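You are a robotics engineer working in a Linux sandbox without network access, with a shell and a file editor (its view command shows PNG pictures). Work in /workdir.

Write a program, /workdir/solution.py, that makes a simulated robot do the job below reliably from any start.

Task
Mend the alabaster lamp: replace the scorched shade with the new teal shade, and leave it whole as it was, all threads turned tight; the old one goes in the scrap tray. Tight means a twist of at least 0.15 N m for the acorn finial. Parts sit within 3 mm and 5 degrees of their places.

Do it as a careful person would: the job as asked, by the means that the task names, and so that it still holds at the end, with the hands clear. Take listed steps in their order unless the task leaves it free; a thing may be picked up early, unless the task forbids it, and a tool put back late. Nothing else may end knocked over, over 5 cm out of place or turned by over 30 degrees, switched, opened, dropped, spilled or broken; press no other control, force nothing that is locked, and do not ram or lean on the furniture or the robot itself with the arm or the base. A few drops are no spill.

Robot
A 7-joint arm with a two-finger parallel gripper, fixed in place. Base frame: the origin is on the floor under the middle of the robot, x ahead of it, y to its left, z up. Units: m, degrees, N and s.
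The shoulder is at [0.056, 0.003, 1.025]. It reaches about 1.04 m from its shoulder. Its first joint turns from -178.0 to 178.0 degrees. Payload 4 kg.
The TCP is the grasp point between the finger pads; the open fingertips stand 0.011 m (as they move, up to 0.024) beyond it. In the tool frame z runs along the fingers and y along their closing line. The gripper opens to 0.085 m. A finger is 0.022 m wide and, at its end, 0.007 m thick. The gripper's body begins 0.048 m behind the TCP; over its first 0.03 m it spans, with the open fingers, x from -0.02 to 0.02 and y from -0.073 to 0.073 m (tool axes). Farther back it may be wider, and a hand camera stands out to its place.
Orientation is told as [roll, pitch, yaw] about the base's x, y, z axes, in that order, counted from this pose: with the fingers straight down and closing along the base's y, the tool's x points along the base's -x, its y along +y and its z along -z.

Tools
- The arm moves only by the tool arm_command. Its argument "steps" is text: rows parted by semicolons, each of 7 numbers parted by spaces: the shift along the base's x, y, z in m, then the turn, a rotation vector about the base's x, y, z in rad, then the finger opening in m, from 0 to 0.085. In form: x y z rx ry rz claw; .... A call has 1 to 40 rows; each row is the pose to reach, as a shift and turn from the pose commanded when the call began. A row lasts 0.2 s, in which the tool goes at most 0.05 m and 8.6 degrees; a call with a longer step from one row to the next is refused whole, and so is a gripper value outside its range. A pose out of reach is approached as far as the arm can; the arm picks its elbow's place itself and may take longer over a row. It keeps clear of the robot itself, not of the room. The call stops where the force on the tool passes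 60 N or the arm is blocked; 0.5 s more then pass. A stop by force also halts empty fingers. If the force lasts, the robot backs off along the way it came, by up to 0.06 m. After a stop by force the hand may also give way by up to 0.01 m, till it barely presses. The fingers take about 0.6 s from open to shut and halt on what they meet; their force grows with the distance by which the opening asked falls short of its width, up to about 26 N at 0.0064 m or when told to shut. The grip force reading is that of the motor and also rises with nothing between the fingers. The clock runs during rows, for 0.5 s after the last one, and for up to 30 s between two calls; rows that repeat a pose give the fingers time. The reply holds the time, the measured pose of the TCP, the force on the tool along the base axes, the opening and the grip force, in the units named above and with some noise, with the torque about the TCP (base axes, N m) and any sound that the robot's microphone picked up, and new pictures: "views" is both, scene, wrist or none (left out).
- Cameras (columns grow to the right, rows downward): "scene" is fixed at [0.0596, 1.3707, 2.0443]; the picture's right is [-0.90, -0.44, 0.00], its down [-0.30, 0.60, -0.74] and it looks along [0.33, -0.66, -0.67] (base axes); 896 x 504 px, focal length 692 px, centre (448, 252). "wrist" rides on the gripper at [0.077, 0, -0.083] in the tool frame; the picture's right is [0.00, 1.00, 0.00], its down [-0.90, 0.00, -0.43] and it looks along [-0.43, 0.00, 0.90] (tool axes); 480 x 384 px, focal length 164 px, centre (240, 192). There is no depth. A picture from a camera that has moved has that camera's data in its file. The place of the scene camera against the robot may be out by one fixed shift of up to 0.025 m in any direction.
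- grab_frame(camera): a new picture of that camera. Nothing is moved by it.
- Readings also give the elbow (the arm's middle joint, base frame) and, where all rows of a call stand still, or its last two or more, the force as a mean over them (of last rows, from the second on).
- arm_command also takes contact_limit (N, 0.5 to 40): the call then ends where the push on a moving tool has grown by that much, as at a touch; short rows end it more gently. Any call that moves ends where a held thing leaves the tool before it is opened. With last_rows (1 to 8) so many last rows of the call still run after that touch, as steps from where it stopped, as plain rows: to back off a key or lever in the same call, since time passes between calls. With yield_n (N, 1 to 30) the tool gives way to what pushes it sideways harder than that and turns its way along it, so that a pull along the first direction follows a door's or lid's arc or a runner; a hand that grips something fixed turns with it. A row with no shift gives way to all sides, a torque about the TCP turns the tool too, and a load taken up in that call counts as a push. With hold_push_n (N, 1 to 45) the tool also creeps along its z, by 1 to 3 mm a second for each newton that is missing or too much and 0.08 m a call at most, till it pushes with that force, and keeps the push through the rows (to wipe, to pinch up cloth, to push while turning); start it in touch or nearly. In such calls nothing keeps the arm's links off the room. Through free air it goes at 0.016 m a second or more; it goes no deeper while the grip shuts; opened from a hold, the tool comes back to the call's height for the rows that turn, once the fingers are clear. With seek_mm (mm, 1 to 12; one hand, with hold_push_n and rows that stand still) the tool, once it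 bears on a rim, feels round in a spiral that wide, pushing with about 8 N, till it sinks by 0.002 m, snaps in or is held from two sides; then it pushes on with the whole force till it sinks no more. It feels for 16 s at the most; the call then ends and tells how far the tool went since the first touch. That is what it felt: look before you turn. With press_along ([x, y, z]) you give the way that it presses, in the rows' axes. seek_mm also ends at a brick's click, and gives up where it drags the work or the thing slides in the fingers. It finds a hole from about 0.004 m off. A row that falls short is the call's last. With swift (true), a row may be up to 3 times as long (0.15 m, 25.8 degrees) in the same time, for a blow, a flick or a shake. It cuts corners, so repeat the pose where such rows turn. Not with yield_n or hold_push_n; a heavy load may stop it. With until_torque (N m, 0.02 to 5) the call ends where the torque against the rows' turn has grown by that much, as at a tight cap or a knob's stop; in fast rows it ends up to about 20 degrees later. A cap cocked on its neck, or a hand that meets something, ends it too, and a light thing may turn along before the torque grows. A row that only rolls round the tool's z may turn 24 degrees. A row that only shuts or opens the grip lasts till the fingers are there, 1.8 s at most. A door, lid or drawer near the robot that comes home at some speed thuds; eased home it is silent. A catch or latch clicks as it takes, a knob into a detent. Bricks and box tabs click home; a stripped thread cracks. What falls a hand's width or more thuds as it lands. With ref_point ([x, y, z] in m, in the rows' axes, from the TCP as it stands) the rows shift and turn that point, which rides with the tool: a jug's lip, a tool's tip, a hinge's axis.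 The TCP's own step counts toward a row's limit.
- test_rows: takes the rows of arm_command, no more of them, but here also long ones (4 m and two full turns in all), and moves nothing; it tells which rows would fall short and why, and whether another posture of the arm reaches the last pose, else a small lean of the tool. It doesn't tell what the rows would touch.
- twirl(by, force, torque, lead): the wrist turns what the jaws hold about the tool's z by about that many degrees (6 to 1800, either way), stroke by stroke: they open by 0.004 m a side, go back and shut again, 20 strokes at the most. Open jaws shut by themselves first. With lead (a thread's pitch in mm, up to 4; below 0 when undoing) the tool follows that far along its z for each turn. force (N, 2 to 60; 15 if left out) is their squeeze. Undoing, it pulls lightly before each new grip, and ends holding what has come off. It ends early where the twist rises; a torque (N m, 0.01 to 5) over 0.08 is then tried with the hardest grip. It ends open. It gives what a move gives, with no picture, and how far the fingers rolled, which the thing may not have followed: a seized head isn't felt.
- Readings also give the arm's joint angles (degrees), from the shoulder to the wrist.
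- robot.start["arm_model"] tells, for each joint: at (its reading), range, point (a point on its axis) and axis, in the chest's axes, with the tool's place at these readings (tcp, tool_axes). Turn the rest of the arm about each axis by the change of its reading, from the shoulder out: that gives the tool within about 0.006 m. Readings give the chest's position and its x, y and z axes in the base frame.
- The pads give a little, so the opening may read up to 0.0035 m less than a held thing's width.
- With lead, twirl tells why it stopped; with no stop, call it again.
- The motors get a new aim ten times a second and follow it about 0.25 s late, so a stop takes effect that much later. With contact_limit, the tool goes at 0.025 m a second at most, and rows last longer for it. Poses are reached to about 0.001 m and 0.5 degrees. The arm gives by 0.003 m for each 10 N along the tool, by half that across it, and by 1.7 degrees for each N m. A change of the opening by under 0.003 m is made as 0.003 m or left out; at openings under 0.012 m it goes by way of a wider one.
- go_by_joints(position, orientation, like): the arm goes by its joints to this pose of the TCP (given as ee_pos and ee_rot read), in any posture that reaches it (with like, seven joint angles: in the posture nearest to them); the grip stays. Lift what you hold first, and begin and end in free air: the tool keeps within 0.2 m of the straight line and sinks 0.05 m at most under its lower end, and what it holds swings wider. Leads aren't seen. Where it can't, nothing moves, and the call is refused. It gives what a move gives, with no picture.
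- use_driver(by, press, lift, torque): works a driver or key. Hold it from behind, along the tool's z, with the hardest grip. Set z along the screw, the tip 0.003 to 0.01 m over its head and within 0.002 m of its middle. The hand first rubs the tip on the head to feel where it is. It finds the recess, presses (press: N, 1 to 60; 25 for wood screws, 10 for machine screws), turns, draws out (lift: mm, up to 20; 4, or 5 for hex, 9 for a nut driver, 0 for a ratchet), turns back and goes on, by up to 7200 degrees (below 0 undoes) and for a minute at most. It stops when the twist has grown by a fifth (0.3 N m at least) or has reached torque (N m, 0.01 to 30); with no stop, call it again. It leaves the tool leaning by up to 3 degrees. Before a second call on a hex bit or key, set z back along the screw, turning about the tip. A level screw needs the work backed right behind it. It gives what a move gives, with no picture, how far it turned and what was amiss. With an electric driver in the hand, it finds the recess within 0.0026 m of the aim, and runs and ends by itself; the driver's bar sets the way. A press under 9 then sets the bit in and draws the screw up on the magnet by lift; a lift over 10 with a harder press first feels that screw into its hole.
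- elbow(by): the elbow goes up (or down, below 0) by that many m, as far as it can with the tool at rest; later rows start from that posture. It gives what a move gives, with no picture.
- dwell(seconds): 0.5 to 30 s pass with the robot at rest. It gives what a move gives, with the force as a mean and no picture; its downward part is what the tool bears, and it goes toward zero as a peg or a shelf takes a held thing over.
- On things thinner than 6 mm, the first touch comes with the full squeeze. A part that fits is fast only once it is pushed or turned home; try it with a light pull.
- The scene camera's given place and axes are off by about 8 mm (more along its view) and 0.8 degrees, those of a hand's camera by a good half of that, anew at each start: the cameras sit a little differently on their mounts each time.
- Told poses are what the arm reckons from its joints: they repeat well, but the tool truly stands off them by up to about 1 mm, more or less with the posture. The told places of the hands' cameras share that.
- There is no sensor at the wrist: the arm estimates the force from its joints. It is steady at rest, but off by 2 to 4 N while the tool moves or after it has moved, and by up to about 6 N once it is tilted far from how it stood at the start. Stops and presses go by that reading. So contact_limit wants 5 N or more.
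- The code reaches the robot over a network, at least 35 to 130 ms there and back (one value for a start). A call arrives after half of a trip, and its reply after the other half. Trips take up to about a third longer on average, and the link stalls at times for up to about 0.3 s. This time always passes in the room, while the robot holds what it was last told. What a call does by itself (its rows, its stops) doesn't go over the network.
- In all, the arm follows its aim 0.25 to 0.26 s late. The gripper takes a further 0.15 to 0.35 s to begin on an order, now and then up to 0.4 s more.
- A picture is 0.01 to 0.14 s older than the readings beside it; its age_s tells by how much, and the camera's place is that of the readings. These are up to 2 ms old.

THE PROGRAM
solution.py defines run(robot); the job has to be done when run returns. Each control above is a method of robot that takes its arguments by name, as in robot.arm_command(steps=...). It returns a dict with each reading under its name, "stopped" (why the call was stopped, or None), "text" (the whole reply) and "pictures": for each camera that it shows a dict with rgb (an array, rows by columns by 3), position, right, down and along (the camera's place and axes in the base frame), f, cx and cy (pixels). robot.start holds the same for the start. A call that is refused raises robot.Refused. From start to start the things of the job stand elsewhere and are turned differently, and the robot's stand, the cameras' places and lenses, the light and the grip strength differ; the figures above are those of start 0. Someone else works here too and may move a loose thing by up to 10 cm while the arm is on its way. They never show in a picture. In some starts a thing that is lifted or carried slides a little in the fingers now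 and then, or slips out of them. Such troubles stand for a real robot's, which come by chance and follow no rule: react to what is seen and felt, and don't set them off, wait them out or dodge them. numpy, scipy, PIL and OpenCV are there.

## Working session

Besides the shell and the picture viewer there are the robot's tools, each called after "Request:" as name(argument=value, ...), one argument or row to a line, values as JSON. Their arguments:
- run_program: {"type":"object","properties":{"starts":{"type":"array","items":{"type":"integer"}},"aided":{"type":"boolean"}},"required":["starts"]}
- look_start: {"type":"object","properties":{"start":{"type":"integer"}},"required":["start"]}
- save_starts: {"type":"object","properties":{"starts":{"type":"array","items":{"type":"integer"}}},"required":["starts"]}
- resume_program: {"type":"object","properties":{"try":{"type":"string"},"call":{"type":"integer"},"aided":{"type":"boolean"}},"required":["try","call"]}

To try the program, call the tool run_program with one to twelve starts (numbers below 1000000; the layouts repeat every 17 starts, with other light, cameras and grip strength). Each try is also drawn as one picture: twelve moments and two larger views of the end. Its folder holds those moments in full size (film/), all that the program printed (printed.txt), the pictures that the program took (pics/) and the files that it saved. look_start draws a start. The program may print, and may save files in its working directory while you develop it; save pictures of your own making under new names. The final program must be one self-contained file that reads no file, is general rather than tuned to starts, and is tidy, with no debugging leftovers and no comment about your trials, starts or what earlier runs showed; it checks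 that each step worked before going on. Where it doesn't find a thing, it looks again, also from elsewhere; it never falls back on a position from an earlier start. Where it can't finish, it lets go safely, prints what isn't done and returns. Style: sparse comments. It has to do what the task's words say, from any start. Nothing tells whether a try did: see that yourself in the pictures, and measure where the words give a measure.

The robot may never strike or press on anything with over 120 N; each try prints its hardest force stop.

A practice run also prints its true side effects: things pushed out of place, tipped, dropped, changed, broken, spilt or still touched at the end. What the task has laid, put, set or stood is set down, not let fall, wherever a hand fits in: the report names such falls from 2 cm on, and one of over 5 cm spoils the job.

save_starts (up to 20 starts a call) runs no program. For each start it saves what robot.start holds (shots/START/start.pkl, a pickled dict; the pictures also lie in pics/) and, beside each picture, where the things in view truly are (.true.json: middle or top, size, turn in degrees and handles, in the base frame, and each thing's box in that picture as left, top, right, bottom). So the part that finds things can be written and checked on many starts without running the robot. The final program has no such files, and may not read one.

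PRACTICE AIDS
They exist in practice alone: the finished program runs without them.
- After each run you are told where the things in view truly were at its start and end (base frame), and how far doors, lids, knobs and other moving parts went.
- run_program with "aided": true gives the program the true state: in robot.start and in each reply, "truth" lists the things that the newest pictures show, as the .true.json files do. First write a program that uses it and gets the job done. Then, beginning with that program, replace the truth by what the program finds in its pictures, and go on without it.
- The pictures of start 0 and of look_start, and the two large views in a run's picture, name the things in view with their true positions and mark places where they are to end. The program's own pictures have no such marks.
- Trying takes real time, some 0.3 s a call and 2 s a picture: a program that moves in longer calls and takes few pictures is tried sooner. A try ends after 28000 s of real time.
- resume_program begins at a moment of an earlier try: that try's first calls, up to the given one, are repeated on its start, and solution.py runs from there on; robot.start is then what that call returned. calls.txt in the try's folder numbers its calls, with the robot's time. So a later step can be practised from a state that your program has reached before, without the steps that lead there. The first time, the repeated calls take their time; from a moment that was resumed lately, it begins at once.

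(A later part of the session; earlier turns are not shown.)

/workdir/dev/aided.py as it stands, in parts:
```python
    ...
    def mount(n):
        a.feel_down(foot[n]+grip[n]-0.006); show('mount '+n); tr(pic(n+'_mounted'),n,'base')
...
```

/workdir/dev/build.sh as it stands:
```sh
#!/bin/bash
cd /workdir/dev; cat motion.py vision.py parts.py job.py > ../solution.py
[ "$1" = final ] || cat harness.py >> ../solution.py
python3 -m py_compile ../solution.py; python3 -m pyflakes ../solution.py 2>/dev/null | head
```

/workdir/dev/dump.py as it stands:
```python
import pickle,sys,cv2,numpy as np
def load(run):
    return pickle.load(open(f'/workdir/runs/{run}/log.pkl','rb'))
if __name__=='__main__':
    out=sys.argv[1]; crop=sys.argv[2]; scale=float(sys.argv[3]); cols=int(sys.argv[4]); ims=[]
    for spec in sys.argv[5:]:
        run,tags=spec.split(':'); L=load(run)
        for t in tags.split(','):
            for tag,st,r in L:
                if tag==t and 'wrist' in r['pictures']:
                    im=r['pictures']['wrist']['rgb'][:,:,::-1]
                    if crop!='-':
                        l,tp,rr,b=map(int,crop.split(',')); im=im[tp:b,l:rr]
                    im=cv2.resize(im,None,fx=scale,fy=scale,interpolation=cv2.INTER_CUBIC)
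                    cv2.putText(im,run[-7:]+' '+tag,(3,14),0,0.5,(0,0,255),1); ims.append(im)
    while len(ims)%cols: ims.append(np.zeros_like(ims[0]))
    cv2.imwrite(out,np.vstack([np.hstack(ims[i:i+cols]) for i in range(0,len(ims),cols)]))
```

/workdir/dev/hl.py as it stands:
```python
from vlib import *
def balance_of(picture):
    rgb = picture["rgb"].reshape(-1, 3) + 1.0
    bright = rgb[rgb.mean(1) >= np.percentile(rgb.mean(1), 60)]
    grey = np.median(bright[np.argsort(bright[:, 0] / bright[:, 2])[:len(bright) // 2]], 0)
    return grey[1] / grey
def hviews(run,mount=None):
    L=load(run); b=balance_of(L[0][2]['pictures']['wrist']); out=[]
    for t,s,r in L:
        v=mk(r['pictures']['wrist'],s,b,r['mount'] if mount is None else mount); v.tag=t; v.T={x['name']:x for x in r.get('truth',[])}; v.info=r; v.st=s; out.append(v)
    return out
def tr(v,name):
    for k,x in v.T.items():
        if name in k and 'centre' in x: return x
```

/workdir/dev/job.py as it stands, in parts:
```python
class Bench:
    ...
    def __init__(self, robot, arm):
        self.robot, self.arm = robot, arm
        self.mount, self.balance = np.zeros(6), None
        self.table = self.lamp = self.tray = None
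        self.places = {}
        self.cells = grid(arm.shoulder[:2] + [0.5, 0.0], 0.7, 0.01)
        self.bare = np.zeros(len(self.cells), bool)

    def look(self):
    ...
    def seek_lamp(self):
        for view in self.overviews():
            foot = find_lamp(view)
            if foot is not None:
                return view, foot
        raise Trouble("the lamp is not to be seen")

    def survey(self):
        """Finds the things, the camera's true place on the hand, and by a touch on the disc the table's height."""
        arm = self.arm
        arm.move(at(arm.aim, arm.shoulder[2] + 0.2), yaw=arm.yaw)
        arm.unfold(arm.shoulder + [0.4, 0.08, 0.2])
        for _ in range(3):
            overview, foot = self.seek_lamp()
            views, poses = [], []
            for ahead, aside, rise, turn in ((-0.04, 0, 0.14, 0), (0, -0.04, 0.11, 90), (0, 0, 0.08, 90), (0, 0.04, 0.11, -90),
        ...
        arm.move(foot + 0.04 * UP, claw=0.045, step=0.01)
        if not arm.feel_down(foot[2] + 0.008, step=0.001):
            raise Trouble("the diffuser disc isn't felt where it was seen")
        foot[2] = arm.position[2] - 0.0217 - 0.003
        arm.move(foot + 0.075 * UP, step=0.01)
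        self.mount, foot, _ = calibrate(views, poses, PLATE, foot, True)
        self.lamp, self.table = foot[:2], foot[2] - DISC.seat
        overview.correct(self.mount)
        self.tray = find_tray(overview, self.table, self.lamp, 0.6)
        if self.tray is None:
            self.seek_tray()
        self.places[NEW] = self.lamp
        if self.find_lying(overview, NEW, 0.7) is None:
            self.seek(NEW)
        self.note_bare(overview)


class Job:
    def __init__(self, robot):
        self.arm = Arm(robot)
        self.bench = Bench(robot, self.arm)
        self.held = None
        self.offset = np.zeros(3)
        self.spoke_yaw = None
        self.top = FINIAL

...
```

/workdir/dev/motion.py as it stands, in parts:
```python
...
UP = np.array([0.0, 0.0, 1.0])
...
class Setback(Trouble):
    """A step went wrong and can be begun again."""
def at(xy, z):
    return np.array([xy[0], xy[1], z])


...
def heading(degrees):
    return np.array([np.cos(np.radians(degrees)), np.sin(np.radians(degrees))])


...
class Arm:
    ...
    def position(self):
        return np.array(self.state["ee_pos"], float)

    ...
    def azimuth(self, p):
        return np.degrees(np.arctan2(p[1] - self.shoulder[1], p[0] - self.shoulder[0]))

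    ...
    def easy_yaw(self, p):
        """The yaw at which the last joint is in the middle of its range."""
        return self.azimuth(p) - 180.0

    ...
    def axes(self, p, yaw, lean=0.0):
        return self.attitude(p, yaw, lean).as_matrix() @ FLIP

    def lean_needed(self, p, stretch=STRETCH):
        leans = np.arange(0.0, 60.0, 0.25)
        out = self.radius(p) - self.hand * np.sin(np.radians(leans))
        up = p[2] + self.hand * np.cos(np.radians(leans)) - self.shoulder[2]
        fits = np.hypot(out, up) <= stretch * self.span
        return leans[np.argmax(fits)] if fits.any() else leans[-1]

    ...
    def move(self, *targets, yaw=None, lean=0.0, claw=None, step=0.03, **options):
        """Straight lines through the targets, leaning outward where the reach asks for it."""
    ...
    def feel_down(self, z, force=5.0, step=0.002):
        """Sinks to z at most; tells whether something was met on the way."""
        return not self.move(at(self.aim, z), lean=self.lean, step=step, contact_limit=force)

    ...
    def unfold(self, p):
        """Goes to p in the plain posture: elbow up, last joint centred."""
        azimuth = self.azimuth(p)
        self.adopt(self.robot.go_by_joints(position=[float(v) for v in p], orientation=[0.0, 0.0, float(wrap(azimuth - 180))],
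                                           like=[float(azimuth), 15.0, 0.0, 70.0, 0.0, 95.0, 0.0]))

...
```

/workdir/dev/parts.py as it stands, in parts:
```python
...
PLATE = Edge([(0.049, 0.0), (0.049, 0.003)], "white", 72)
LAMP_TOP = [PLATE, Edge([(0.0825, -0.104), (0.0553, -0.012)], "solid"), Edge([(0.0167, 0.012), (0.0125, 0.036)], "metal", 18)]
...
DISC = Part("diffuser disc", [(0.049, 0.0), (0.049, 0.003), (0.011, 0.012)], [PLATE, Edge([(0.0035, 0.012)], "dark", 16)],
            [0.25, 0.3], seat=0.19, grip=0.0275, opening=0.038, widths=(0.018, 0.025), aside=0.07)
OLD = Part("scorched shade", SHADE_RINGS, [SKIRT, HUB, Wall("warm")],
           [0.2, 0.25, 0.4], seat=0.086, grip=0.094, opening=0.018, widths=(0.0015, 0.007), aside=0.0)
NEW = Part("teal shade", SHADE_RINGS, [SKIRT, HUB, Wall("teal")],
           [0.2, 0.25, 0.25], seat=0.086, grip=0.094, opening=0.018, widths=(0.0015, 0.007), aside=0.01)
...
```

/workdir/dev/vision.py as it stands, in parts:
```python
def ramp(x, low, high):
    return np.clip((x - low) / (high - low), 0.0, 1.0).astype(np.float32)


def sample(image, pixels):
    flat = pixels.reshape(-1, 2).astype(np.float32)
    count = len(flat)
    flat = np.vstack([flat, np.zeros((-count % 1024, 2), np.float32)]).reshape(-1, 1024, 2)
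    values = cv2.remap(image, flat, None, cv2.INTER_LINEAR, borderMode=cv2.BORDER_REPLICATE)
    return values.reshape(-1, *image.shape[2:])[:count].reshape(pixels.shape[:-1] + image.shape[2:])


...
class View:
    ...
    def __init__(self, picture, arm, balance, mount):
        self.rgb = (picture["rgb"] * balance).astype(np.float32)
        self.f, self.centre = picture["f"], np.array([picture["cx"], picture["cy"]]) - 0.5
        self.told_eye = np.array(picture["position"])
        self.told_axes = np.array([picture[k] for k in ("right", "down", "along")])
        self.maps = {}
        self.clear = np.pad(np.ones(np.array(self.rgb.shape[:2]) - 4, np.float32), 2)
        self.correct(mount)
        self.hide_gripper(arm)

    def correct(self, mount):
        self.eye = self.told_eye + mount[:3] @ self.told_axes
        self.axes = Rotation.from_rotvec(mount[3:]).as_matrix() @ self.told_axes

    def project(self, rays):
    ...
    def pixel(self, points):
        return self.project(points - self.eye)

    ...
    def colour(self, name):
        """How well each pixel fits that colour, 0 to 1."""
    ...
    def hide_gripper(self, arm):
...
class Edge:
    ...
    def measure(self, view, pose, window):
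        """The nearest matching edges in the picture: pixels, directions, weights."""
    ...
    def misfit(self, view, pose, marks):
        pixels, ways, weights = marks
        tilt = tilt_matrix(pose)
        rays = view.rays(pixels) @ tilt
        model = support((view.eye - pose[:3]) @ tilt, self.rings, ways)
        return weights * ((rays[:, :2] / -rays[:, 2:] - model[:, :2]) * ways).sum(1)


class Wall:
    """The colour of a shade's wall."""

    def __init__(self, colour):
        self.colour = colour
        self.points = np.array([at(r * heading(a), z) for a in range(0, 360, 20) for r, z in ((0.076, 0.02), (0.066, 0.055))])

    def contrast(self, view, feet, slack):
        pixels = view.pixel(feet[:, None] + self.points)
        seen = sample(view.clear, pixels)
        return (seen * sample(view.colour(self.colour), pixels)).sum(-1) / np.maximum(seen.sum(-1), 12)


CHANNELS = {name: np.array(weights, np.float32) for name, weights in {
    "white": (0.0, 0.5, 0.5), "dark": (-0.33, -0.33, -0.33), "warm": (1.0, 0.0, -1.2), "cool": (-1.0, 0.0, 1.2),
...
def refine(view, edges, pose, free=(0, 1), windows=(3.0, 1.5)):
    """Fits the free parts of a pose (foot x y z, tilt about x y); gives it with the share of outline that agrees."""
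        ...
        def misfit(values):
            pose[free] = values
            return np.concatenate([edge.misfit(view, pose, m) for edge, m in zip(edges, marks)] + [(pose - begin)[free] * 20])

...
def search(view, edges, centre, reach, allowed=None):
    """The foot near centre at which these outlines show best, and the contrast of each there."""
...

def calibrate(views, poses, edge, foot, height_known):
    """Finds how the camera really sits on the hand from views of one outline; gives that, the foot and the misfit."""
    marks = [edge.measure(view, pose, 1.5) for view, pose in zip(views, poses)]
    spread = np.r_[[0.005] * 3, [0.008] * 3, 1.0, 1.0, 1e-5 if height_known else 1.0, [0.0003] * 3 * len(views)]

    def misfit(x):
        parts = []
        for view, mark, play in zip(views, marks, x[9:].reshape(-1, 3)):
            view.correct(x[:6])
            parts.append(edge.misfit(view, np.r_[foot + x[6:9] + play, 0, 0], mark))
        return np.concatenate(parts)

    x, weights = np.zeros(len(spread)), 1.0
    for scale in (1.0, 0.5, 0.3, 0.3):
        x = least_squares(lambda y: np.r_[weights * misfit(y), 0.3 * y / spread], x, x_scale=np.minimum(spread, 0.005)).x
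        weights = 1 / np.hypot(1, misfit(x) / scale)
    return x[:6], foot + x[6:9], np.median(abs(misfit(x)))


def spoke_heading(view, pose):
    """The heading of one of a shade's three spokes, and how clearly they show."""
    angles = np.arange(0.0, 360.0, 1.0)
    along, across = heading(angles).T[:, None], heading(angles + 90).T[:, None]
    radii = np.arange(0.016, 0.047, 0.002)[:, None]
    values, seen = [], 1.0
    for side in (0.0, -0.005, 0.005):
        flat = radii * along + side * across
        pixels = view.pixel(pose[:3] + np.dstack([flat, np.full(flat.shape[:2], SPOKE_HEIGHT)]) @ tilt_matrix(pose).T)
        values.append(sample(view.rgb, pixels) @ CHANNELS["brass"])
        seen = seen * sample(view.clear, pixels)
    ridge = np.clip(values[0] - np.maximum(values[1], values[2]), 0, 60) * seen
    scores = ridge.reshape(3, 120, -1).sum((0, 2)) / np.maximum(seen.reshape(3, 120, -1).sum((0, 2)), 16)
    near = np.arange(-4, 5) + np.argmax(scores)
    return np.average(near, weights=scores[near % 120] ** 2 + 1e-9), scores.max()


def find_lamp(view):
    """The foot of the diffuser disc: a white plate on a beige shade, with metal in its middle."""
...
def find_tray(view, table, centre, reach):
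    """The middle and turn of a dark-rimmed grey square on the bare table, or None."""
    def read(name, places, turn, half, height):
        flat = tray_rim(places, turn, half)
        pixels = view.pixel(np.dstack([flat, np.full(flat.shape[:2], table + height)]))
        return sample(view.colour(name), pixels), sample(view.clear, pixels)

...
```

View /tmp/a.png

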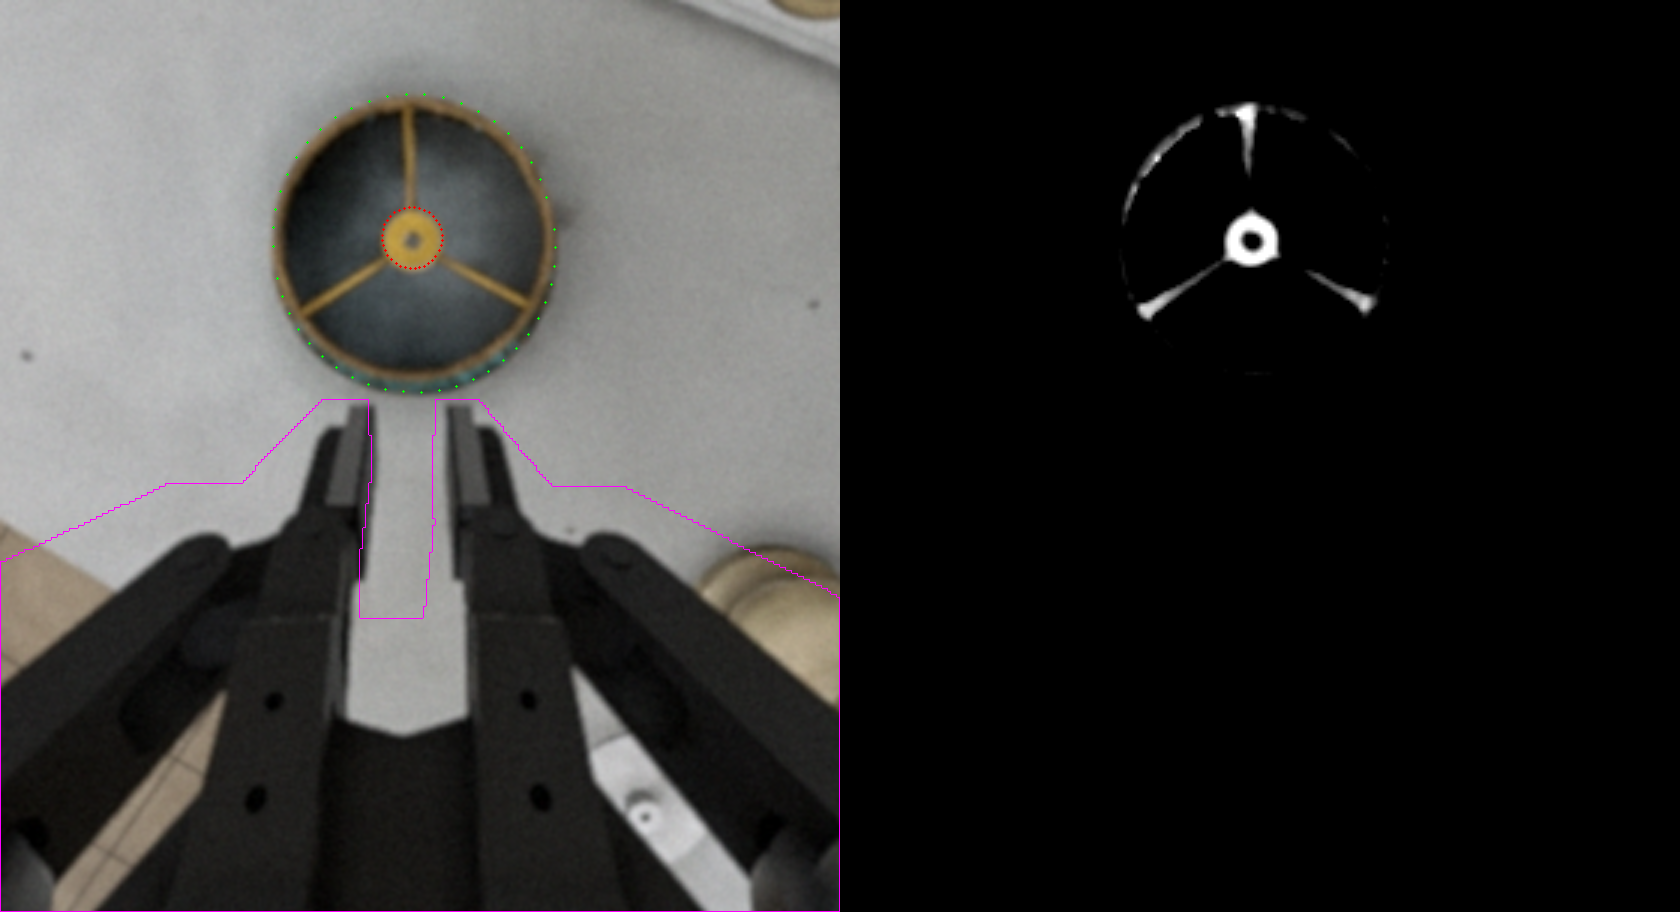

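```bash
cd /workdir/dev; cat > expC.py <<'E'


def run(robot):
    job = Job(robot); bench, arm = job.bench, job.arm
    arm.move(at(arm.aim, arm.shoulder[2] + 0.2), yaw=arm.yaw)
    arm.unfold(arm.shoulder + [0.4, 0.08, 0.2])
    overview, foot = bench.seek_lamp()
    out = heading(arm.azimuth(foot))
    for rise, back, turns in ((0.27, 0.0, (0, 90, -90)), (0.17, 0.0, (-90, 0, 90)), (0.08, 0.0, (90, 0, -90)), (0.085, 0.07, (0,))):
        p = foot + at(-back * out, rise)
        while arm.lean_needed(p, 0.97):
            p = p - at(0.005 * out, 0)
        for turn in turns:
            arm.move(p, yaw=arm.easy_yaw(foot) + turn)
            view = bench.look()
            start, scores = search(view, LAMP_TOP, foot, 0.02)
            pose, share = refine(view, [PLATE], start, free=(0, 1, 2), windows=(4, 3, 1.5))
        foot = pose[:3]
    for ahead, aside, rise in ((-0.15, 0.12, 0.12), (-0.15, -0.12, 0.12), (-0.22, 0, 0.12)):
        arm.move(foot + at(ahead * out + aside * heading(arm.azimuth(foot) + 90), rise), yaw=arm.easy_yaw(foot))
        bench.look()
E
cat motion.py vision.py parts.py job.py expC.py harness.py > ../solution.py; python3 -m py_compile ../solution.py
```

```text
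(no output)
```

Request:
run_program(
  starts=[6,2,15,10,0,9],
  aided=true,
)

```text
start 6: the program ran to its end; ended at 50 s after 31 calls; force stops 0; side effects: none; picture: runs/017_start6/film.png
truly, at the start (base frame, m): new teal shade middle [0.476, 0.346, 0.792], turned -162.0 degrees; diffuser disc middle [0.57, 0.05, 0.936], turned -90.0 degrees; copper rosette middle [0.57, 0.05, 0.947], turned -90.0 degrees; acorn finial middle [0.57, 0.05, 0.967], turned -90.0 degrees; scorched shade middle [0.57, 0.051, 0.878], turned -90.0 degrees; scrap tray top [0.55, -0.27, 0.743], turned -90.0 degrees; pygmy bulb middle [0.57, 0.05, 0.859], turned -90.0 degrees; alabaster lamp base middle [0.57, 0.05, 0.85], turned -90.0 degrees
truly, at the end (base frame, m): new teal shade middle [0.476, 0.346, 0.792], turned -162.0 degrees; diffuser disc middle [0.57, 0.05, 0.936], turned -90.0 degrees; copper rosette middle [0.57, 0.05, 0.947], turned -90.0 degrees; acorn finial middle [0.57, 0.05, 0.967], turned -90.0 degrees; scorched shade middle [0.57, 0.051, 0.878], turned -90.0 degrees; scrap tray top [0.55, -0.27, 0.743], turned -90.0 degrees; pygmy bulb middle [0.57, 0.05, 0.859], turned -90.0 degrees; alabaster lamp base middle [0.57, 0.05, 0.85], turned -90.0 degrees

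start 2: the program ran to its end; ended at 60 s after 32 calls; force stops 0; side effects: none; picture: runs/017_start2/film.png
truly, at the start (base frame, m): new teal shade middle [0.735, 0.466, 0.792], turned 157.0 degrees; diffuser disc middle [0.67, 0.15, 0.936], turned -90.0 degrees; copper rosette middle [0.67, 0.15, 0.947], turned -90.0 degrees; acorn finial middle [0.67, 0.15, 0.967], turned -90.0 degrees; scorched shade middle [0.67, 0.151, 0.878], turned -90.0 degrees; scrap tray top [0.65, -0.17, 0.743], turned -90.0 degrees
truly, at the end (base frame, m): new teal shade middle [0.735, 0.466, 0.792], turned 157.0 degrees; diffuser disc middle [0.67, 0.15, 0.936], turned -90.0 degrees; copper rosette middle [0.67, 0.15, 0.947], turned -90.0 degrees; acorn finial middle [0.67, 0.15, 0.967], turned -90.0 degrees; scorched shade middle [0.67, 0.151, 0.878], turned -90.0 degrees; scrap tray top [0.65, -0.17, 0.743], turned -90.0 degrees; pygmy bulb middle [0.67, 0.15, 0.859], turned -90.0 degrees; alabaster lamp base middle [0.67, 0.15, 0.85], turned -90.0 degrees

start 15: the program ran to its end; ended at 48 s after 31 calls; force stops 0; side effects: none; picture: runs/017_start15/film.png
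truly, at the start (base frame, m): new teal shade middle [0.634, 0.387, 0.792], turned -87.0 degrees; diffuser disc middle [0.72, 0.05, 0.936], turned -90.0 degrees; copper rosette middle [0.72, 0.05, 0.947], turned -90.0 degrees; acorn finial middle [0.72, 0.05, 0.967], turned -90.0 degrees; scorched shade middle [0.72, 0.051, 0.878], turned -90.0 degrees; scrap tray top [0.7, -0.27, 0.743], turned -90.0 degrees; pygmy bulb middle [0.72, 0.05, 0.859], turned -90.0 degrees
truly, at the end (base frame, m): new teal shade middle [0.634, 0.387, 0.792], turned -87.0 degrees; diffuser disc middle [0.72, 0.05, 0.936], turned -90.0 degrees; copper rosette middle [0.72, 0.05, 0.947], turned -90.0 degrees; acorn finial middle [0.72, 0.05, 0.967], turned -90.0 degrees; scorched shade middle [0.72, 0.051, 0.878], turned -90.0 degrees; scrap tray top [0.7, -0.27, 0.743], turned -90.0 degrees; pygmy bulb middle [0.72, 0.05, 0.859], turned -90.0 degrees; alabaster lamp base middle [0.72, 0.05, 0.85], turned -90.0 degrees

start 10: the program ran to its end; ended at 48 s after 31 calls; force stops 0; side effects: none; picture: runs/017_start10/film.png
truly, at the start (base frame, m): new teal shade middle [0.503, 0.443, 0.792], turned 155.0 degrees; diffuser disc middle [0.57, 0.15, 0.936], turned -90.0 degrees; copper rosette middle [0.57, 0.15, 0.947], turned -90.0 degrees; acorn finial middle [0.57, 0.15, 0.967], turned -90.0 degrees; scorched shade middle [0.57, 0.151, 0.878], turned -90.0 degrees; scrap tray top [0.55, -0.17, 0.743], turned -90.0 degrees; pygmy bulb middle [0.57, 0.15, 0.859], turned -90.0 degrees; alabaster lamp base middle [0.57, 0.15, 0.85], turned -90.0 degrees
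truly, at the end (base frame, m): new teal shade middle [0.503, 0.443, 0.792], turned 155.0 degrees; diffuser disc middle [0.57, 0.15, 0.936], turned -90.0 degrees; copper rosette middle [0.57, 0.15, 0.947], turned -90.0 degrees; acorn finial middle [0.57, 0.15, 0.967], turned -90.0 degrees; scorched shade middle [0.57, 0.151, 0.878], turned -90.0 degrees; scrap tray top [0.55, -0.17, 0.743], turned -90.0 degrees; alabaster lamp base middle [0.57, 0.15, 0.85], turned -90.0 degrees; scrap tray middle [0.55, -0.17, 0.755], turned -90.0 degrees

start 0: the program ran to its end; ended at 47 s after 31 calls; force stops 0; side effects: none; picture: runs/017_start0/film.png
truly, at the start (base frame, m): new teal shade middle [0.655, 0.508, 0.792], turned 167.0 degrees; diffuser disc middle [0.62, 0.2, 0.936], turned -90.0 degrees; copper rosette middle [0.62, 0.2, 0.947], turned -90.0 degrees; acorn finial middle [0.62, 0.2, 0.967], turned -90.0 degrees; scorched shade middle [0.62, 0.201, 0.878], turned -90.0 degrees; scrap tray top [0.6, -0.12, 0.743], turned -90.0 degrees
truly, at the end (base frame, m): new teal shade middle [0.655, 0.508, 0.792], turned 167.0 degrees; diffuser disc middle [0.62, 0.2, 0.936], turned -90.0 degrees; copper rosette middle [0.62, 0.2, 0.947], turned -90.0 degrees; acorn finial middle [0.62, 0.2, 0.967], turned -90.0 degrees; scorched shade middle [0.62, 0.201, 0.878], turned -90.0 degrees; scrap tray top [0.6, -0.12, 0.743], turned -90.0 degrees; pygmy bulb middle [0.62, 0.2, 0.859], turned -90.0 degrees; alabaster lamp base middle [0.62, 0.2, 0.85], turned -90.0 degrees; scrap tray middle [0.6, -0.12, 0.755], turned -90.0 degrees

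start 9: the program ran to its end; ended at 48 s after 31 calls; force stops 0; side effects: none; picture: runs/017_start9/film.png
truly, at the start (base frame, m): new teal shade middle [0.531, 0.414, 0.792], turned -149.0 degrees; diffuser disc middle [0.52, 0.15, 0.936], turned -90.0 degrees; copper rosette middle [0.52, 0.15, 0.947], turned -90.0 degrees; acorn finial middle [0.52, 0.15, 0.967], turned -90.0 degrees; scorched shade middle [0.52, 0.151, 0.878], turned -90.0 degrees; scrap tray top [0.5, -0.17, 0.743], turned -90.0 degrees; pygmy bulb middle [0.52, 0.15, 0.859], turned -90.0 degrees; alabaster lamp base middle [0.52, 0.15, 0.85], turned -90.0 degrees
truly, at the end (base frame, m): new teal shade middle [0.531, 0.414, 0.792], turned -149.0 degrees; diffuser disc middle [0.52, 0.15, 0.936], turned -90.0 degrees; copper rosette middle [0.52, 0.15, 0.947], turned -90.0 degrees; acorn finial middle [0.52, 0.15, 0.967], turned -90.0 degrees; scorched shade middle [0.52, 0.151, 0.878], turned -90.0 degrees; scrap tray top [0.5, -0.17, 0.743], turned -90.0 degrees; pygmy bulb middle [0.52, 0.15, 0.859], turned -90.0 degrees; alabaster lamp base middle [0.52, 0.15, 0.85], turned -90.0 degrees; scrap tray middle [0.5, -0.17, 0.755], turned -90.0 degrees
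```

```bash
cd /workdir/dev; cat > t10.py <<'E'
from hl import *
def cal(views,poses,foot,hk=True,play=0.0005,shift=0.06,bias=0.15,sig=0.25,same=0.003):
    marks=[PLATE.measure(v,p,1.5) for v,p in zip(views,poses)]
    st=[];ids=[]
    for v in views:
        k=[i for i,s in enumerate(st) if np.linalg.norm(s-v.tcp)<same]
        if not k: st.append(v.tcp); k=[len(st)-1]
        ids.append(k[0])
    n=len(views)
    spread=np.r_[0.003,0.003,0.005,[0.005]*3,1,1,3e-4 if hk else 1,[play]*3*len(st),[shift,shift,bias]*n]
    def mis(x):
        P=x[9:9+3*len(st)].reshape(-1,3); B=x[9+3*len(st):].reshape(-1,3); out=[]
        for v,m,i,b in zip(views,marks,ids,B):
            v.correct(x[:6]); out.append(PLATE.misfit(v,np.r_[foot+x[6:9]+P[i],0,0],m)+m[1]@b[:2]+b[2])
        return np.concatenate(out)
    x,w=np.zeros(len(spread)),1.0
    for sc in (1,0.5,0.3,0.3):
        x=least_squares(lambda y:np.r_[w*mis(y),sig*y/spread],x,x_scale=np.where(spread>0.5,0.005,spread)).x; w=1/np.hypot(1,mis(x)/sc)
    return x[:6],foot+x[6:9],np.median(abs(mis(x))),x[9:9+3*len(st)].reshape(-1,3),x[9+3*len(st):].reshape(-1,3)
if __name__=='__main__':
  M={}
  for s in (6,2,15,10,0,9):
    run=f'017_start{s}'; V=hviews(run,np.zeros(6)); foot=find_lamp(V[0]); L=np.array(tr(V[7],'disc')['centre'][:2]); poses=[];q=[]
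    for v in V[1:]:
        start,scores=search(v,LAMP_TOP,at(L,0.932),0.02); pose,share=refine(v,[PLATE],start,free=(0,1,2),windows=(4,3,1.5)); poses.append(pose); q.append(share)
    print(run,np.round(q,1),'hi station off',np.round(np.linalg.norm(V[1].tcp[:2]-L),2))
    for name,idx in (('all',range(13)),('10',range(10)),('hi+lo+1',[0,1,2,6,7,8,9]),('mid+lo+1',[3,4,5,6,7,8,9])):
        m,f,e,P,B=cal([V[1+i] for i in idx],[poses[i] for i in idx],at(L,0.93))
        print(f'  {name:9s}',np.round(m*1000,1),'lamp',np.round((f-at(L,0.93))*1000,1),round(e,2),'play',np.round(abs(P).max()*1000,1),'bias',B[:,2].mean().round(2),B[:,2].std().round(2))
        if name=='all': M[run]=m
  pickle.dump(M,open('mounts17.pkl','wb'))
E
time python3 t10.py
```

```text
017_start6 [1.  1.  1.  0.9 0.9 1.  0.9 0.9 0.9 1.  0.5 0.5 0. ] hi station off 0.01
  all       [ 1.4 -0.5  6.2  2.3 -0.5  2.3] lamp [-0.7  0.6  0. ] 0.12 play 1.7 bias -0.16 0.15
  10        [ 3.2  1.4 10.  -4.4  4.   5.7] lamp [-0.4  0.4  0. ] 0.13 play 1.8 bias -0.1 0.09
  hi+lo+1   [  4.4   3.2  13.7 -11.3   6.9   5.6] lamp [-0.5  0.4  0. ] 0.13 play 1.2 bias -0.09 0.09
  mid+lo+1  [  6.5   5.   15.5 -18.4  15.4  10.2] lamp [-0.4  0.5  0. ] 0.15 play 1.3 bias -0.06 0.15
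017_start2 [1.  0.9 0.9 0.9 0.9 0.9 0.9 0.8 0.9 1.  0.5 0.5 0. ] hi station off 0.12
  all       [ 2.1 -2.6  1.9  2.5 -2.3 -3.5] lamp [-1.6 -1.3  0. ] 0.13 play 1.7 bias -0.16 0.21
  10        [ 3.2 -3.3  2.9  3.5 -0.8  0.2] lamp [-1.  -1.3  0. ] 0.13 play 1.4 bias -0.08 0.22
  hi+lo+1   [ 4.5 -3.9  3.   4.5  1.9  0.9] lamp [-1.  -1.6  0. ] 0.14 play 1.3 bias -0.1 0.22
  mid+lo+1  [ 5.9 -4.8  2.4  9.2  8.3  6.3] lamp [-0.5 -1.3  0. ] 0.13 play 0.6 bias -0.03 0.1
017_start15 [1.  0.9 0.9 0.9 1.  0.9 0.9 0.8 0.8 1.  0.5 0.5 0. ] hi station off 0.15
  all       [ 1.7 -1.9 -2.8  2.3  1.9 -3.9] lamp [-2.4  0.4  0. ] 0.16 play 1.8 bias -0.17 0.27
  10        [ 1.7 -2.  -2.1  1.5  1.2 -0.8] lamp [-2.   0.5  0. ] 0.15 play 1.3 bias -0.13 0.27
  hi+lo+1   [ 1.9 -2.3 -2.8  2.4  1.  -0.3] lamp [-1.8  0.6  0. ] 0.15 play 1.2 bias -0.14 0.26
  mid+lo+1  [ 2.6 -3.5 -2.7  8.   4.4  1.8] lamp [-1.4  0.5  0. ] 0.14 play 0.7 bias -0.06 0.22
017_start10 [0.9 1.  0.9 0.9 0.9 0.9 0.9 0.9 0.9 1.  0.5 0.5 0. ] hi station off 0.02
  all       [-2.3 -2.9  4.1 -5.7  1.6  5.3] lamp [-0.7 -0.2  0. ] 0.12 play 1.6 bias -0.16 0.14
  10        [-5.2 -7.1  7.3  2.1 -3.4 -0.5] lamp [-0.2 -0.2  0.1] 0.23 play 0.8 bias -0.12 0.05
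  hi+lo+1   [ -8.7 -11.6  11.4   7.9  -9.5  -6.5] lamp [-0.2 -0.1  0.1] 0.33 play 1.0 bias -0.03 0.12
  mid+lo+1  [-10.4 -13.7  14.6   6.8 -10.7  -6.6] lamp [-0.3 -0.1  0.1] 0.53 play 0.7 bias -0.04 0.06
017_start0 [1.  1.  0.9 0.9 0.8 0.9 0.9 0.9 0.9 1.  0.5 0.5 0. ] hi station off 0.07
  all       [ 3.4 -0.2 -5.   5.8  2.   1. ] lamp [-0.6 -1.7 -0. ] 0.12 play 1.9 bias -0.16 0.17
  10        [ 3.8 -0.5 -4.9  6.3  2.   2.3] lamp [ 0.1 -1.5 -0. ] 0.11 play 0.9 bias -0.1 0.2
  hi+lo+1   [ 3.9 -0.5 -4.8  5.9  1.9  2.7] lamp [-0.1 -1.6 -0. ] 0.11 play 0.8 bias -0.09 0.24
  mid+lo+1  [ 3.9 -0.6 -5.5  7.6  1.2  3.4] lamp [ 0.4 -1.5 -0. ] 0.12 play 0.7 bias -0.03 0.09
017_start9 [0.9 1.  1.  0.9 0.9 0.9 0.9 0.9 1.  1.  0.5 0.6 0. ] hi station off 0.01
  all       [ 0.8 -1.3 -6.7  0.4  6.2 -5.3] lamp [-0.6 -2.  -0. ] 0.12 play 1.7 bias -0.14 0.12
  10        [ 0.5 -1.9 -6.1  2.   4.4 -0.3] lamp [ 0.2 -2.  -0. ] 0.09 play 0.8 bias -0.09 0.15
  hi+lo+1   [ 0.4 -2.8 -6.9  4.   4.  -0.7] lamp [ 0.3 -1.9 -0. ] 0.09 play 0.6 bias -0.09 0.17
  mid+lo+1  [ 0.5 -3.6 -7.1  9.2  4.5 -0. ] lamp [ 0.2 -1.8 -0. ] 0.1 play 0.5 bias -0.05 0.15
real	0m18.138s
user	0m30.868s
sys	0m0.143s
```

```bash
cd /workdir/dev; cat > t11.py <<'E'
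from hl import *
for s in (6,10,2):
    run=f'017_start{s}'; V=hviews(run,np.zeros(6)); L=np.array(tr(V[7],'disc')['centre'][:2]); print(run, V[1].f, V[1].centre)
    for v in V[1:13]:
        start,scores=search(v,LAMP_TOP,at(L,0.932),0.02); pose,share=refine(v,[PLATE],start,free=(0,1,2),windows=(4,3,1.5))
        p5,_=refine(v,[PLATE],pose,free=range(5),windows=(1.5,))
        d=pose[:3]-at(L,0.93); loc=v.axes@(pose[:3]-v.eye)
        print('  world',np.round(d*1000,1),'cam',np.round(v.axes@d*1000,1),'at',np.round(loc*1000),'tilt(cam)',np.round(v.axes@np.r_[p5[3:],0]*1000), np.round(v.st['ee_rot'],1)[:2])
E
python3 t11.py
```

```text
017_start6 163.9 [239.5 191.5]
  world [ 4.3  2.4 12.3] cam [ -2.    1.2 -13.1] at [  0. -94. 350.] tilt(cam) [74.  6.  3.] [0.2 0.3]
  world [-1.7  4.5 12.3] cam [ -1.2   1.  -13.1] at [  5. -85. 356.] tilt(cam) [13.  1.  0.] [0.2 0.2]
  world [ 1.7 -3.4 12.2] cam [ -1.4   2.  -12.6] at [ -8. -89. 353.] tilt(cam) [83.  0. -0.] [-0.2  0.2]
  world [ 2.2 -2.6  7.6] cam [-1.9  0.7 -8.1] at [ -0. -41. 267.] tilt(cam) [44.  7.  3.] [0.3 0.2]
  world [3.6 2.2 7.3] cam [-1.8 -0.2 -8.2] at [ -6. -43. 265.] tilt(cam) [39. -2. -0.] [0.4 0.1]
  world [-1.3  4.   8.2] cam [-0.9 -0.2 -9.2] at [ -4. -48. 262.] tilt(cam) [51.  2.  1.] [ 0.2 -0.1]
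  world [-1.5  3.3  6. ] cam [-1.2 -0.5 -6.9] at [ -1.  -0. 183.] tilt(cam) [-3. -4. -2.] [ 0.1 -0.2]
  world [2.7 2.4 5.3] cam [-2.2 -0.3 -6. ] at [  2.  -5. 181.] tilt(cam) [6. 0. 0.] [-0.1 -0.1]
  world [ 1.9 -1.6  5.7] cam [-1.7  0.9 -5.9] at [ -3.  -8. 180.] tilt(cam) [5. 3. 2.] [ 0.1 -0.1]
  world [1.6 2.  6.4] cam [-1.8  1.1 -6.6] at [ -4. -66. 154.] tilt(cam) [ 6. -3. -1.] [0.2 0.3]
  world [-0.7  3.4  6.4] cam [-3.4  3.1 -5.7] at [ 119. -152.  153.] tilt(cam) [-6.  3.  2.] [ 0.2 -0.1]
  world [1.  1.3 5. ] cam [-1.2  1.2 -5. ] at [-119. -153.  153.] tilt(cam) [-12.   2.   1.] [ 0.1 -0.1]
017_start10 163.9 [239.5 191.5]
  world [-1.  -3.7 12.4] cam [  3.4   7.1 -10.3] at [ -2. -99. 343.] tilt(cam) [52. 13.  6.] [0.2 0. ]
  world [ 3.4 -1.1 12. ] cam [  3.   7. -10.] at [ 21. -84. 350.] tilt(cam) [ 3. -4. -2.] [0.3 0. ]
  world [-4.1  0.4 11.1] cam [ 3.9  6.1 -9.4] at [-16. -76. 355.] tilt(cam) [72. 19.  9.] [-0.1  0.2]
  world [-3.1  1.2  7.6] cam [ 2.7  5.1 -6. ] at [ -1. -40. 265.] tilt(cam) [34. 10.  5.] [0.3 0.2]
  world [-0.8 -3.3  7.9] cam [ 3.   4.9 -6.4] at [  4. -42. 264.] tilt(cam) [24. -0.  0.] [0.3 0.1]
  world [ 3.1 -0.5  8.4] cam [ 2.9  4.9 -7. ] at [  6. -38. 265.] tilt(cam) [36. -1. -0.] [0.1 0.1]
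  world [ 3.5 -0.4  6.6] cam [ 3.3  4.1 -5.4] at [ -0.  -1. 182.] tilt(cam) [-9.  2.  1.] [0.2 0.3]
  world [-0.7 -2.8  5.8] cam [ 2.6  3.8 -4.6] at [  1.   3. 185.] tilt(cam) [-8. -1. -1.] [0.1 0. ]
  world [-2.5  1.1  5.8] cam [ 2.1  4.  -4.5] at [  6.   1. 184.] tilt(cam) [-1.  3.  1.] [-0.1 -0.1]
  world [-1.9 -3.5  6.1] cam [ 2.9  5.1 -4.3] at [  5. -65. 156.] tilt(cam) [ 1. -0. -0.] [0.3 0.3]
  world [-4.3 -3.2  5.3] cam [ 1.9  6.8 -2.6] at [ 119. -152.  156.] tilt(cam) [-10.  -7.  -3.] [0.3 0.4]
  world [-1.9 -5.   2.5] cam [ 4.3  4.  -0.9] at [-118. -154.  156.] tilt(cam) [-20.  12.   6.] [0.  0.2]
017_start2 163.9 [239.5 191.5]
  world [-4.8  1.4 12.9] cam [-2.6  9.4 -9.8] at [  -0. -181.  302.] tilt(cam) [-0.  4.  2.] [-0.3  0.3]
  world [-6.9 -2.5  7.6] cam [-7.3  3.8 -6.6] at [109. -80. 355.] tilt(cam) [ 12. -36. -17.] [0.  0.3]
  world [-0.3 -0.6  7.2] cam [ 0.4  2.6 -6.7] at [-115.  -84.  354.] tilt(cam) [4. 7. 3.] [-0.1  0.2]
  world [ 1.4 -0.1  4.5] cam [-1.4  1.6 -4.3] at [-37. -40. 264.] tilt(cam) [22.  6.  3.] [0.  0.2]
  world [-1.7  1.7  5.9] cam [-2.1  3.6 -4.8] at [ -3. -71. 248.] tilt(cam) [49. 15.  7.] [0.1 0.1]
  world [-3.7 -2.   5. ] cam [-4.1  3.  -4. ] at [ 31. -40. 264.] tilt(cam) [ 12. -11.  -5.] [0.1 0. ]
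  world [-1.9 -3.1  2.4] cam [-2.6  3.3 -1.1] at [  2.  -1. 182.] tilt(cam) [ -7. -15.  -7.] [-0.1  0. ]
  world [-1.8  1.1  2.8] cam [-1.5  2.5 -1.8] at [ -2.  -5. 182.] tilt(cam) [ 2. -7. -3.] [-0.3  0. ]
  world [2.4 0.6 2.7] cam [-2.5  1.2 -2.4] at [ -6.  -0. 183.] tilt(cam) [1. 3. 1.] [-0.3  0.2]
  world [-2.8  1.   2.9] cam [-1.7  3.5 -1.6] at [ -2. -61. 157.] tilt(cam) [22. -1. -1.] [-0.1  0.4]
  world [-4.9  3.2  2.9] cam [-4.4  4.8 -0.9] at [ 117. -152.  153.] tilt(cam) [-6. -7. -3.] [0.  0.4]
  world [-4.2 -0.8  3.5] cam [-0.3  5.4 -1.3] at [-119. -152.  152.] tilt(cam) [  0. -10.  -5.] [-0.2  0.2]
```

```bash
cd /workdir/dev; python3 - <<'E'
import re
v=open('vision.py').read()
v=v.replace('''        self.told_eye = np.array(picture["position"])
        self.told_axes = np.array([picture[k] for k in ("right", "down", "along")])
''','''        self.axes = np.array([picture[k] for k in ("right", "down", "along")])
        self.eye = picture["position"] + mount @ self.axes
''').replace('''        self.correct(mount)
        self.hide_gripper(arm)

    def correct(self, mount):
        self.eye = self.told_eye + mount[:3] @ self.told_axes
        self.axes = Rotation.from_rotvec(mount[3:]).as_matrix() @ self.told_axes
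''','''        self.hide_gripper(arm)
''')
a=v.index('def calibrate('); b=v.index('def spoke_heading')
v=v[:a]+'''def calibrate(views, feet, height):
    """From where one thing of known height shows as the hand turns: the camera's shift, the thing's place, the misfit."""
    table = np.vstack([np.c_[-view.axes.T, np.eye(3)[:, :2]] for view in views])
    seen = np.ravel(np.array(feet) - height * UP)
    x = np.linalg.lstsq(table, seen, rcond=None)[0]
    return x[:3], x[3:], np.abs(table @ x - seen).max()


'''+v[b:]
a=v.index('class Wall:'); b=v.index('CHANNELS =')
v=v[:a]+'''class Wall:
    """The colour of a shade's wall, seen from outside or through its top."""

    def __init__(self, colour):
        self.colour = colour
        self.points = np.array([[at(r * heading(a), z) for a in range(0, 360, 15)] for r, z in ((0.07, 0.04), (0.044, 0.093))])

    def contrast(self, view, feet, slack):
        pixels = view.pixel(feet[:, None, None] + self.points)
        seen = sample(view.clear, pixels)
        return ((seen * sample(view.colour(self.colour), pixels)).sum(-1) / np.maximum(seen.sum(-1), 8)).max(-1)


'''+v[b:]
open('vision.py','w').write(v)
j=open('job.py').read()
j=j.replace('self.mount, self.balance = np.zeros(6), None','self.mount, self.balance = np.zeros(3), None')
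a=j.index('    def survey(self):'); b=j.index('        self.tray = find_tray(overview')
j=j[:a]+'''    def sight_disc(self, foot):
        """Views of the disc from close above with the hand at three turns, and where it shows in each."""
        views, feet = [], []
        for rise, turn in ((0.14, 0), (0.07, 90), (0.07, -90), (0.07, 0)):
            place = foot if len(feet) < 2 else feet[0]
            self.arm.move(place + rise * UP, yaw=self.arm.easy_yaw(place) + turn)
            views.append(self.look())
            start, scores = search(views[-1], LAMP_TOP, foot, 0.02)
            pose, share = refine(views[-1], [PLATE], start, free=(0, 1, 2), windows=(4, 3, 1.5))
            if scores.min() < 0.2 or share < 0.3:
                raise Setback("the lamp's top doesn't show clearly")
            foot = pose[:3]
            feet.append(foot)
        return views[1:], feet[1:]

    def survey(self):
        """Finds the things, the camera's true place on the hand, and by a touch on the disc the table's height."""
        arm = self.arm
        arm.move(at(arm.aim, arm.shoulder[2] + 0.2), yaw=arm.yaw)
        arm.unfold(arm.shoulder + [0.4, 0.08, 0.2])
        overview, foot = self.seek_lamp()
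        views, feet = self.sight_disc(foot)
        foot = np.mean(feet[:2], 0)
        arm.move(foot + 0.05 * UP, claw=0.045, step=0.01)
        felt = arm.feel_down(foot[2] + 0.005, step=0.001)
        height = arm.position[2] - 0.0217 - 0.003
        arm.move(foot + 0.08 * UP, step=0.01)
        mount, self.lamp, misfit = calibrate(views, feet, height)
        if not felt or misfit > 0.0025:
            raise Setback("the diffuser disc isn't where it was seen")
        self.mount, self.table = self.mount + mount, height - DISC.seat
        overview.eye = overview.eye + mount @ overview.axes
'''+j[b:]
open('job.py','w').write(j)
for f in ('vlib.py','hl.py'):
    s=open(f).read().replace('np.zeros(6)','np.zeros(3)').replace("r['mount'] if","r['mount'][:3] if"); open(f,'w').write(s)
E
cat > t12.py <<'E'
from hl import *
for s in (6,2,15,10,0,9):
    run=f'017_start{s}'; V=hviews(run,np.zeros(3)); L=np.array(tr(V[7],'disc')['centre'][:2]); feet=[]
    for v in V[7:10]:
        start,scores=search(v,LAMP_TOP,at(L,0.932),0.02); feet.append(refine(v,[PLATE],start,free=(0,1,2),windows=(4,3,1.5))[0][:3])
    m,l,e=calibrate(V[7:10],feet,0.93); V=hviews(run,m); out=[]
    for v in V[:1]+V[4:7]:
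        t=tr(v,'teal')
        if t:
            f,sc=search(v,NEW.cues,at(t['centre'],0.74),0.02); out.append(f"{np.round((refine(v,NEW.edges,f)[0][:2]-t['centre'][:2])*1000)} {sc.round(2)}")
    print(s,np.round(m*1000,1),np.round((l-L)*1000,1),round(e*1000,1),*out)
V=hviews('016_start2'); v=V[19]; c=at(tr(v,'teal')['centre'],0.74); print(search(v,NEW.cues,c,0.012)[1],search(v,OLD.cues,c,0.012)[1])
v=V[18]; c=at(tr(v,'scorched')['centre'],0.743); print(search(v,NEW.cues,c,0.012)[1],search(v,OLD.cues,c,0.012)[1])
E
python3 t12.py
```

```text
6 [ 1.4 -0.1  6.2] [0.2 0.8] 0.4 [ 2. -1.] [0.96 0.53 0.74] [ 1. -1.] [0.92 0.43 0.64] [ 1. -1.] [0.88 0.43 0.67] [ 1. -2.] [0.98 0.   0.75]
2 [ 2.6 -2.3  1.8] [ 0.2 -1.2] 0.2 [-4.  1.] [0.98 0.91 0.65] [-2. -1.] [0.9  0.71 0.69] [-3. -0.] [0.92 0.64 0.76] [-3. -3.] [0.96 0.   0.85]
15 [ 1.3 -1.8 -3. ] [-0.5  0.5] 0.3 [-1. -2.] [0.98 0.54 0.7 ] [-2. -3.] [0.81 0.55 0.59] [-2. -3.] [0.99 0.53 0.66] [-14. -16.] [0.1 0.  0.5]
10 [-2.7 -4.1  4.8] [0.4 0.3] 0.6 [-2. -3.] [0.98 0.53 0.69] [-1.  2.] [1.   0.63 0.67] [-0. -3.] [0.98 0.48 0.71] [ 2. -5.] [0.95 0.   1.  ]
0 [ 3.   0.8 -5.2] [ 0.6 -1.3] 0.2 [ 0. -4.] [0.98 0.75 0.67] [-0. -3.] [0.96 0.62 0.69] [ 1. -3.] [0.93 0.61 0.74] [ 0. -2.] [0.91 0.   0.91]
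9 [-0.4 -1.2 -6.4] [ 0.4 -1.9] 0.1 [-2. -7.] [0.99 0.56 0.78] [-3. -4.] [0.99 0.64 0.74] [-2. -6.] [0.99 0.63 0.83] [-1. -6.] [0.87 0.14 0.93]
[0.8376649 0.9173693 0.1216919] [0.8376649  0.9173693  0.66420364]
[0.7148621 0.9245814 0.       ] [0.7148621  0.9245814  0.96782714]
```

```bash
cd /workdir/dev; cat > t13.py <<'E'
from hl import *
P=np.array([at(0.042*heading(a),0.093) for a in range(0,360,15)])
for run in ['016_start2','016_start6']+[f'017_start{s}' for s in (15,10,0,9)]:
    V=hviews(run,np.zeros(3)); o={'teal':[],'scorched':[]}
    for v in V:
        r,g,b=np.moveaxis(np.log(cv2.GaussianBlur(v.rgb,(0,0),0.6)+6),2,0)
        for n in o:
            t=tr(v,n)
            if t and t['centre'][2]<0.8:
                px=v.pixel(at(t['centre'],t['centre'][2]-0.052)+P); ok=sample(v.clear,px)>0.9
                if ok.sum()>12: o[n].append(round(float(np.median(sample(g-r,px)[ok])),2))
    print(run,o['teal'][:16],o['scorched'][:8])
E
python3 t13.py
```

```text
016_start2 [0.07, 0.11, 0.05, 0.18, 0.11, 0.33, 0.11, 0.13, 0.14, 0.11, 0.12, 0.05, 0.06, 0.05, 0.06, 0.06] [0.02, -0.0, -0.01, -0.01, -0.03, -0.01, -0.02, -0.01]
016_start6 [0.05, 0.11, 0.23, 0.46, 0.48, 0.52, 0.61, 0.55, 0.54, 0.59, 0.62, 0.53, 0.06, 0.05, 0.09] [0.02, -0.14, -0.16, -0.15, -0.16, -0.17, -0.16, -0.15]
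017_start15 [0.07, 0.06, -0.04, 0.03, 0.17, 0.31, 0.44, 0.1] []
017_start10 [0.06, 0.06, -0.0, 0.03, 0.28, 0.59, 0.52, 0.11] []
017_start0 [0.13, 0.1, 0.04, 0.3, 0.36] []
017_start9 [-0.02, 0.02, 0.06, 0.07, 0.07, 0.01, 0.02, 0.18, 0.08] []
```

```bash
cd /workdir/dev; python3 - <<'E'
v=open('vision.py').read()
a=v.index('class Wall:'); b=v.index('CHANNELS =')
v=v[:a]+'''class Wall:
    """The colour of a shade's wall where it faces the camera; from straight above it tells nothing."""

    def __init__(self, colour):
        self.colour = colour
        ways = heading(np.arange(0, 360, 15)).T
        self.points, self.normals = np.c_[0.07 * ways, np.full(len(ways), 0.043)], np.c_[0.96 * ways, np.full(len(ways), 0.28)]

    def contrast(self, view, feet, slack):
        points = feet[:, None] + self.points
        sight = (view.eye - points) / np.linalg.norm(view.eye - points, axis=-1, keepdims=True)
        pixels = view.pixel(points)
        seen = sample(view.clear, pixels) * ramp((sight * self.normals).sum(-1), 0.2, 0.35)
        return ((seen * sample(view.colour(self.colour), pixels)).sum(-1) + 0.6) / (seen.sum(-1) + 1)


'''+v[b:]
open('vision.py','w').write(v)
E
python3 t12.py | cut -c1-200; ./build.sh
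```

```text
6 [ 1.4 -0.1  6.2] [0.2 0.8] 0.4 [ 2. -1.] [0.93 0.56 0.96] [ 1. -1.] [0.92 0.43 0.96] [ 1. -1.] [0.88 0.43 0.96] [ 1. -2.] [0.98 0.   0.94]
2 [ 2.6 -2.3  1.8] [ 0.2 -1.2] 0.2 [-4.  1.] [0.98 0.91 0.96] [-2. -1.] [0.94 0.68 0.95] [-3. -0.] [0.92 0.64 0.96] [-3. -3.] [0.96 0.   0.95]
15 [ 1.3 -1.8 -3. ] [-0.5  0.5] 0.3 [-1. -2.] [0.88 0.62 0.96] [-2. -4.] [0.85 0.53 0.96] [-2. -3.] [0.99 0.53 0.96] [-2. -2.] [0.68 0.   0.6 ]
10 [-2.7 -4.1  4.8] [0.4 0.3] 0.6 [-2. -3.] [0.98 0.53 0.96] [-1.  2.] [1.   0.63 0.96] [-0. -3.] [0.98 0.48 0.96] [ 2. -5.] [0.95 0.   0.95]
0 [ 3.   0.8 -5.2] [ 0.6 -1.3] 0.2 [ 0. -4.] [0.98 0.75 0.96] [-0. -3.] [0.96 0.62 0.96] [ 1. -3.] [0.93 0.61 0.96] [ 0. -2.] [0.94 0.   0.95]
9 [-0.4 -1.2 -6.4] [ 0.4 -1.9] 0.1 [-2. -7.] [0.99 0.56 0.96] [-3. -4.] [0.99 0.64 0.96] [-2. -6.] [0.99 0.63 0.96] [-1. -6.] [0.87 0.14 0.96]
[0.8376649 0.9173693 0.6      ] [0.8376649 0.9173693 0.6      ]
[0.7148621 0.9245814 0.6      ] [0.7148621 0.9245814 0.6      ]
```

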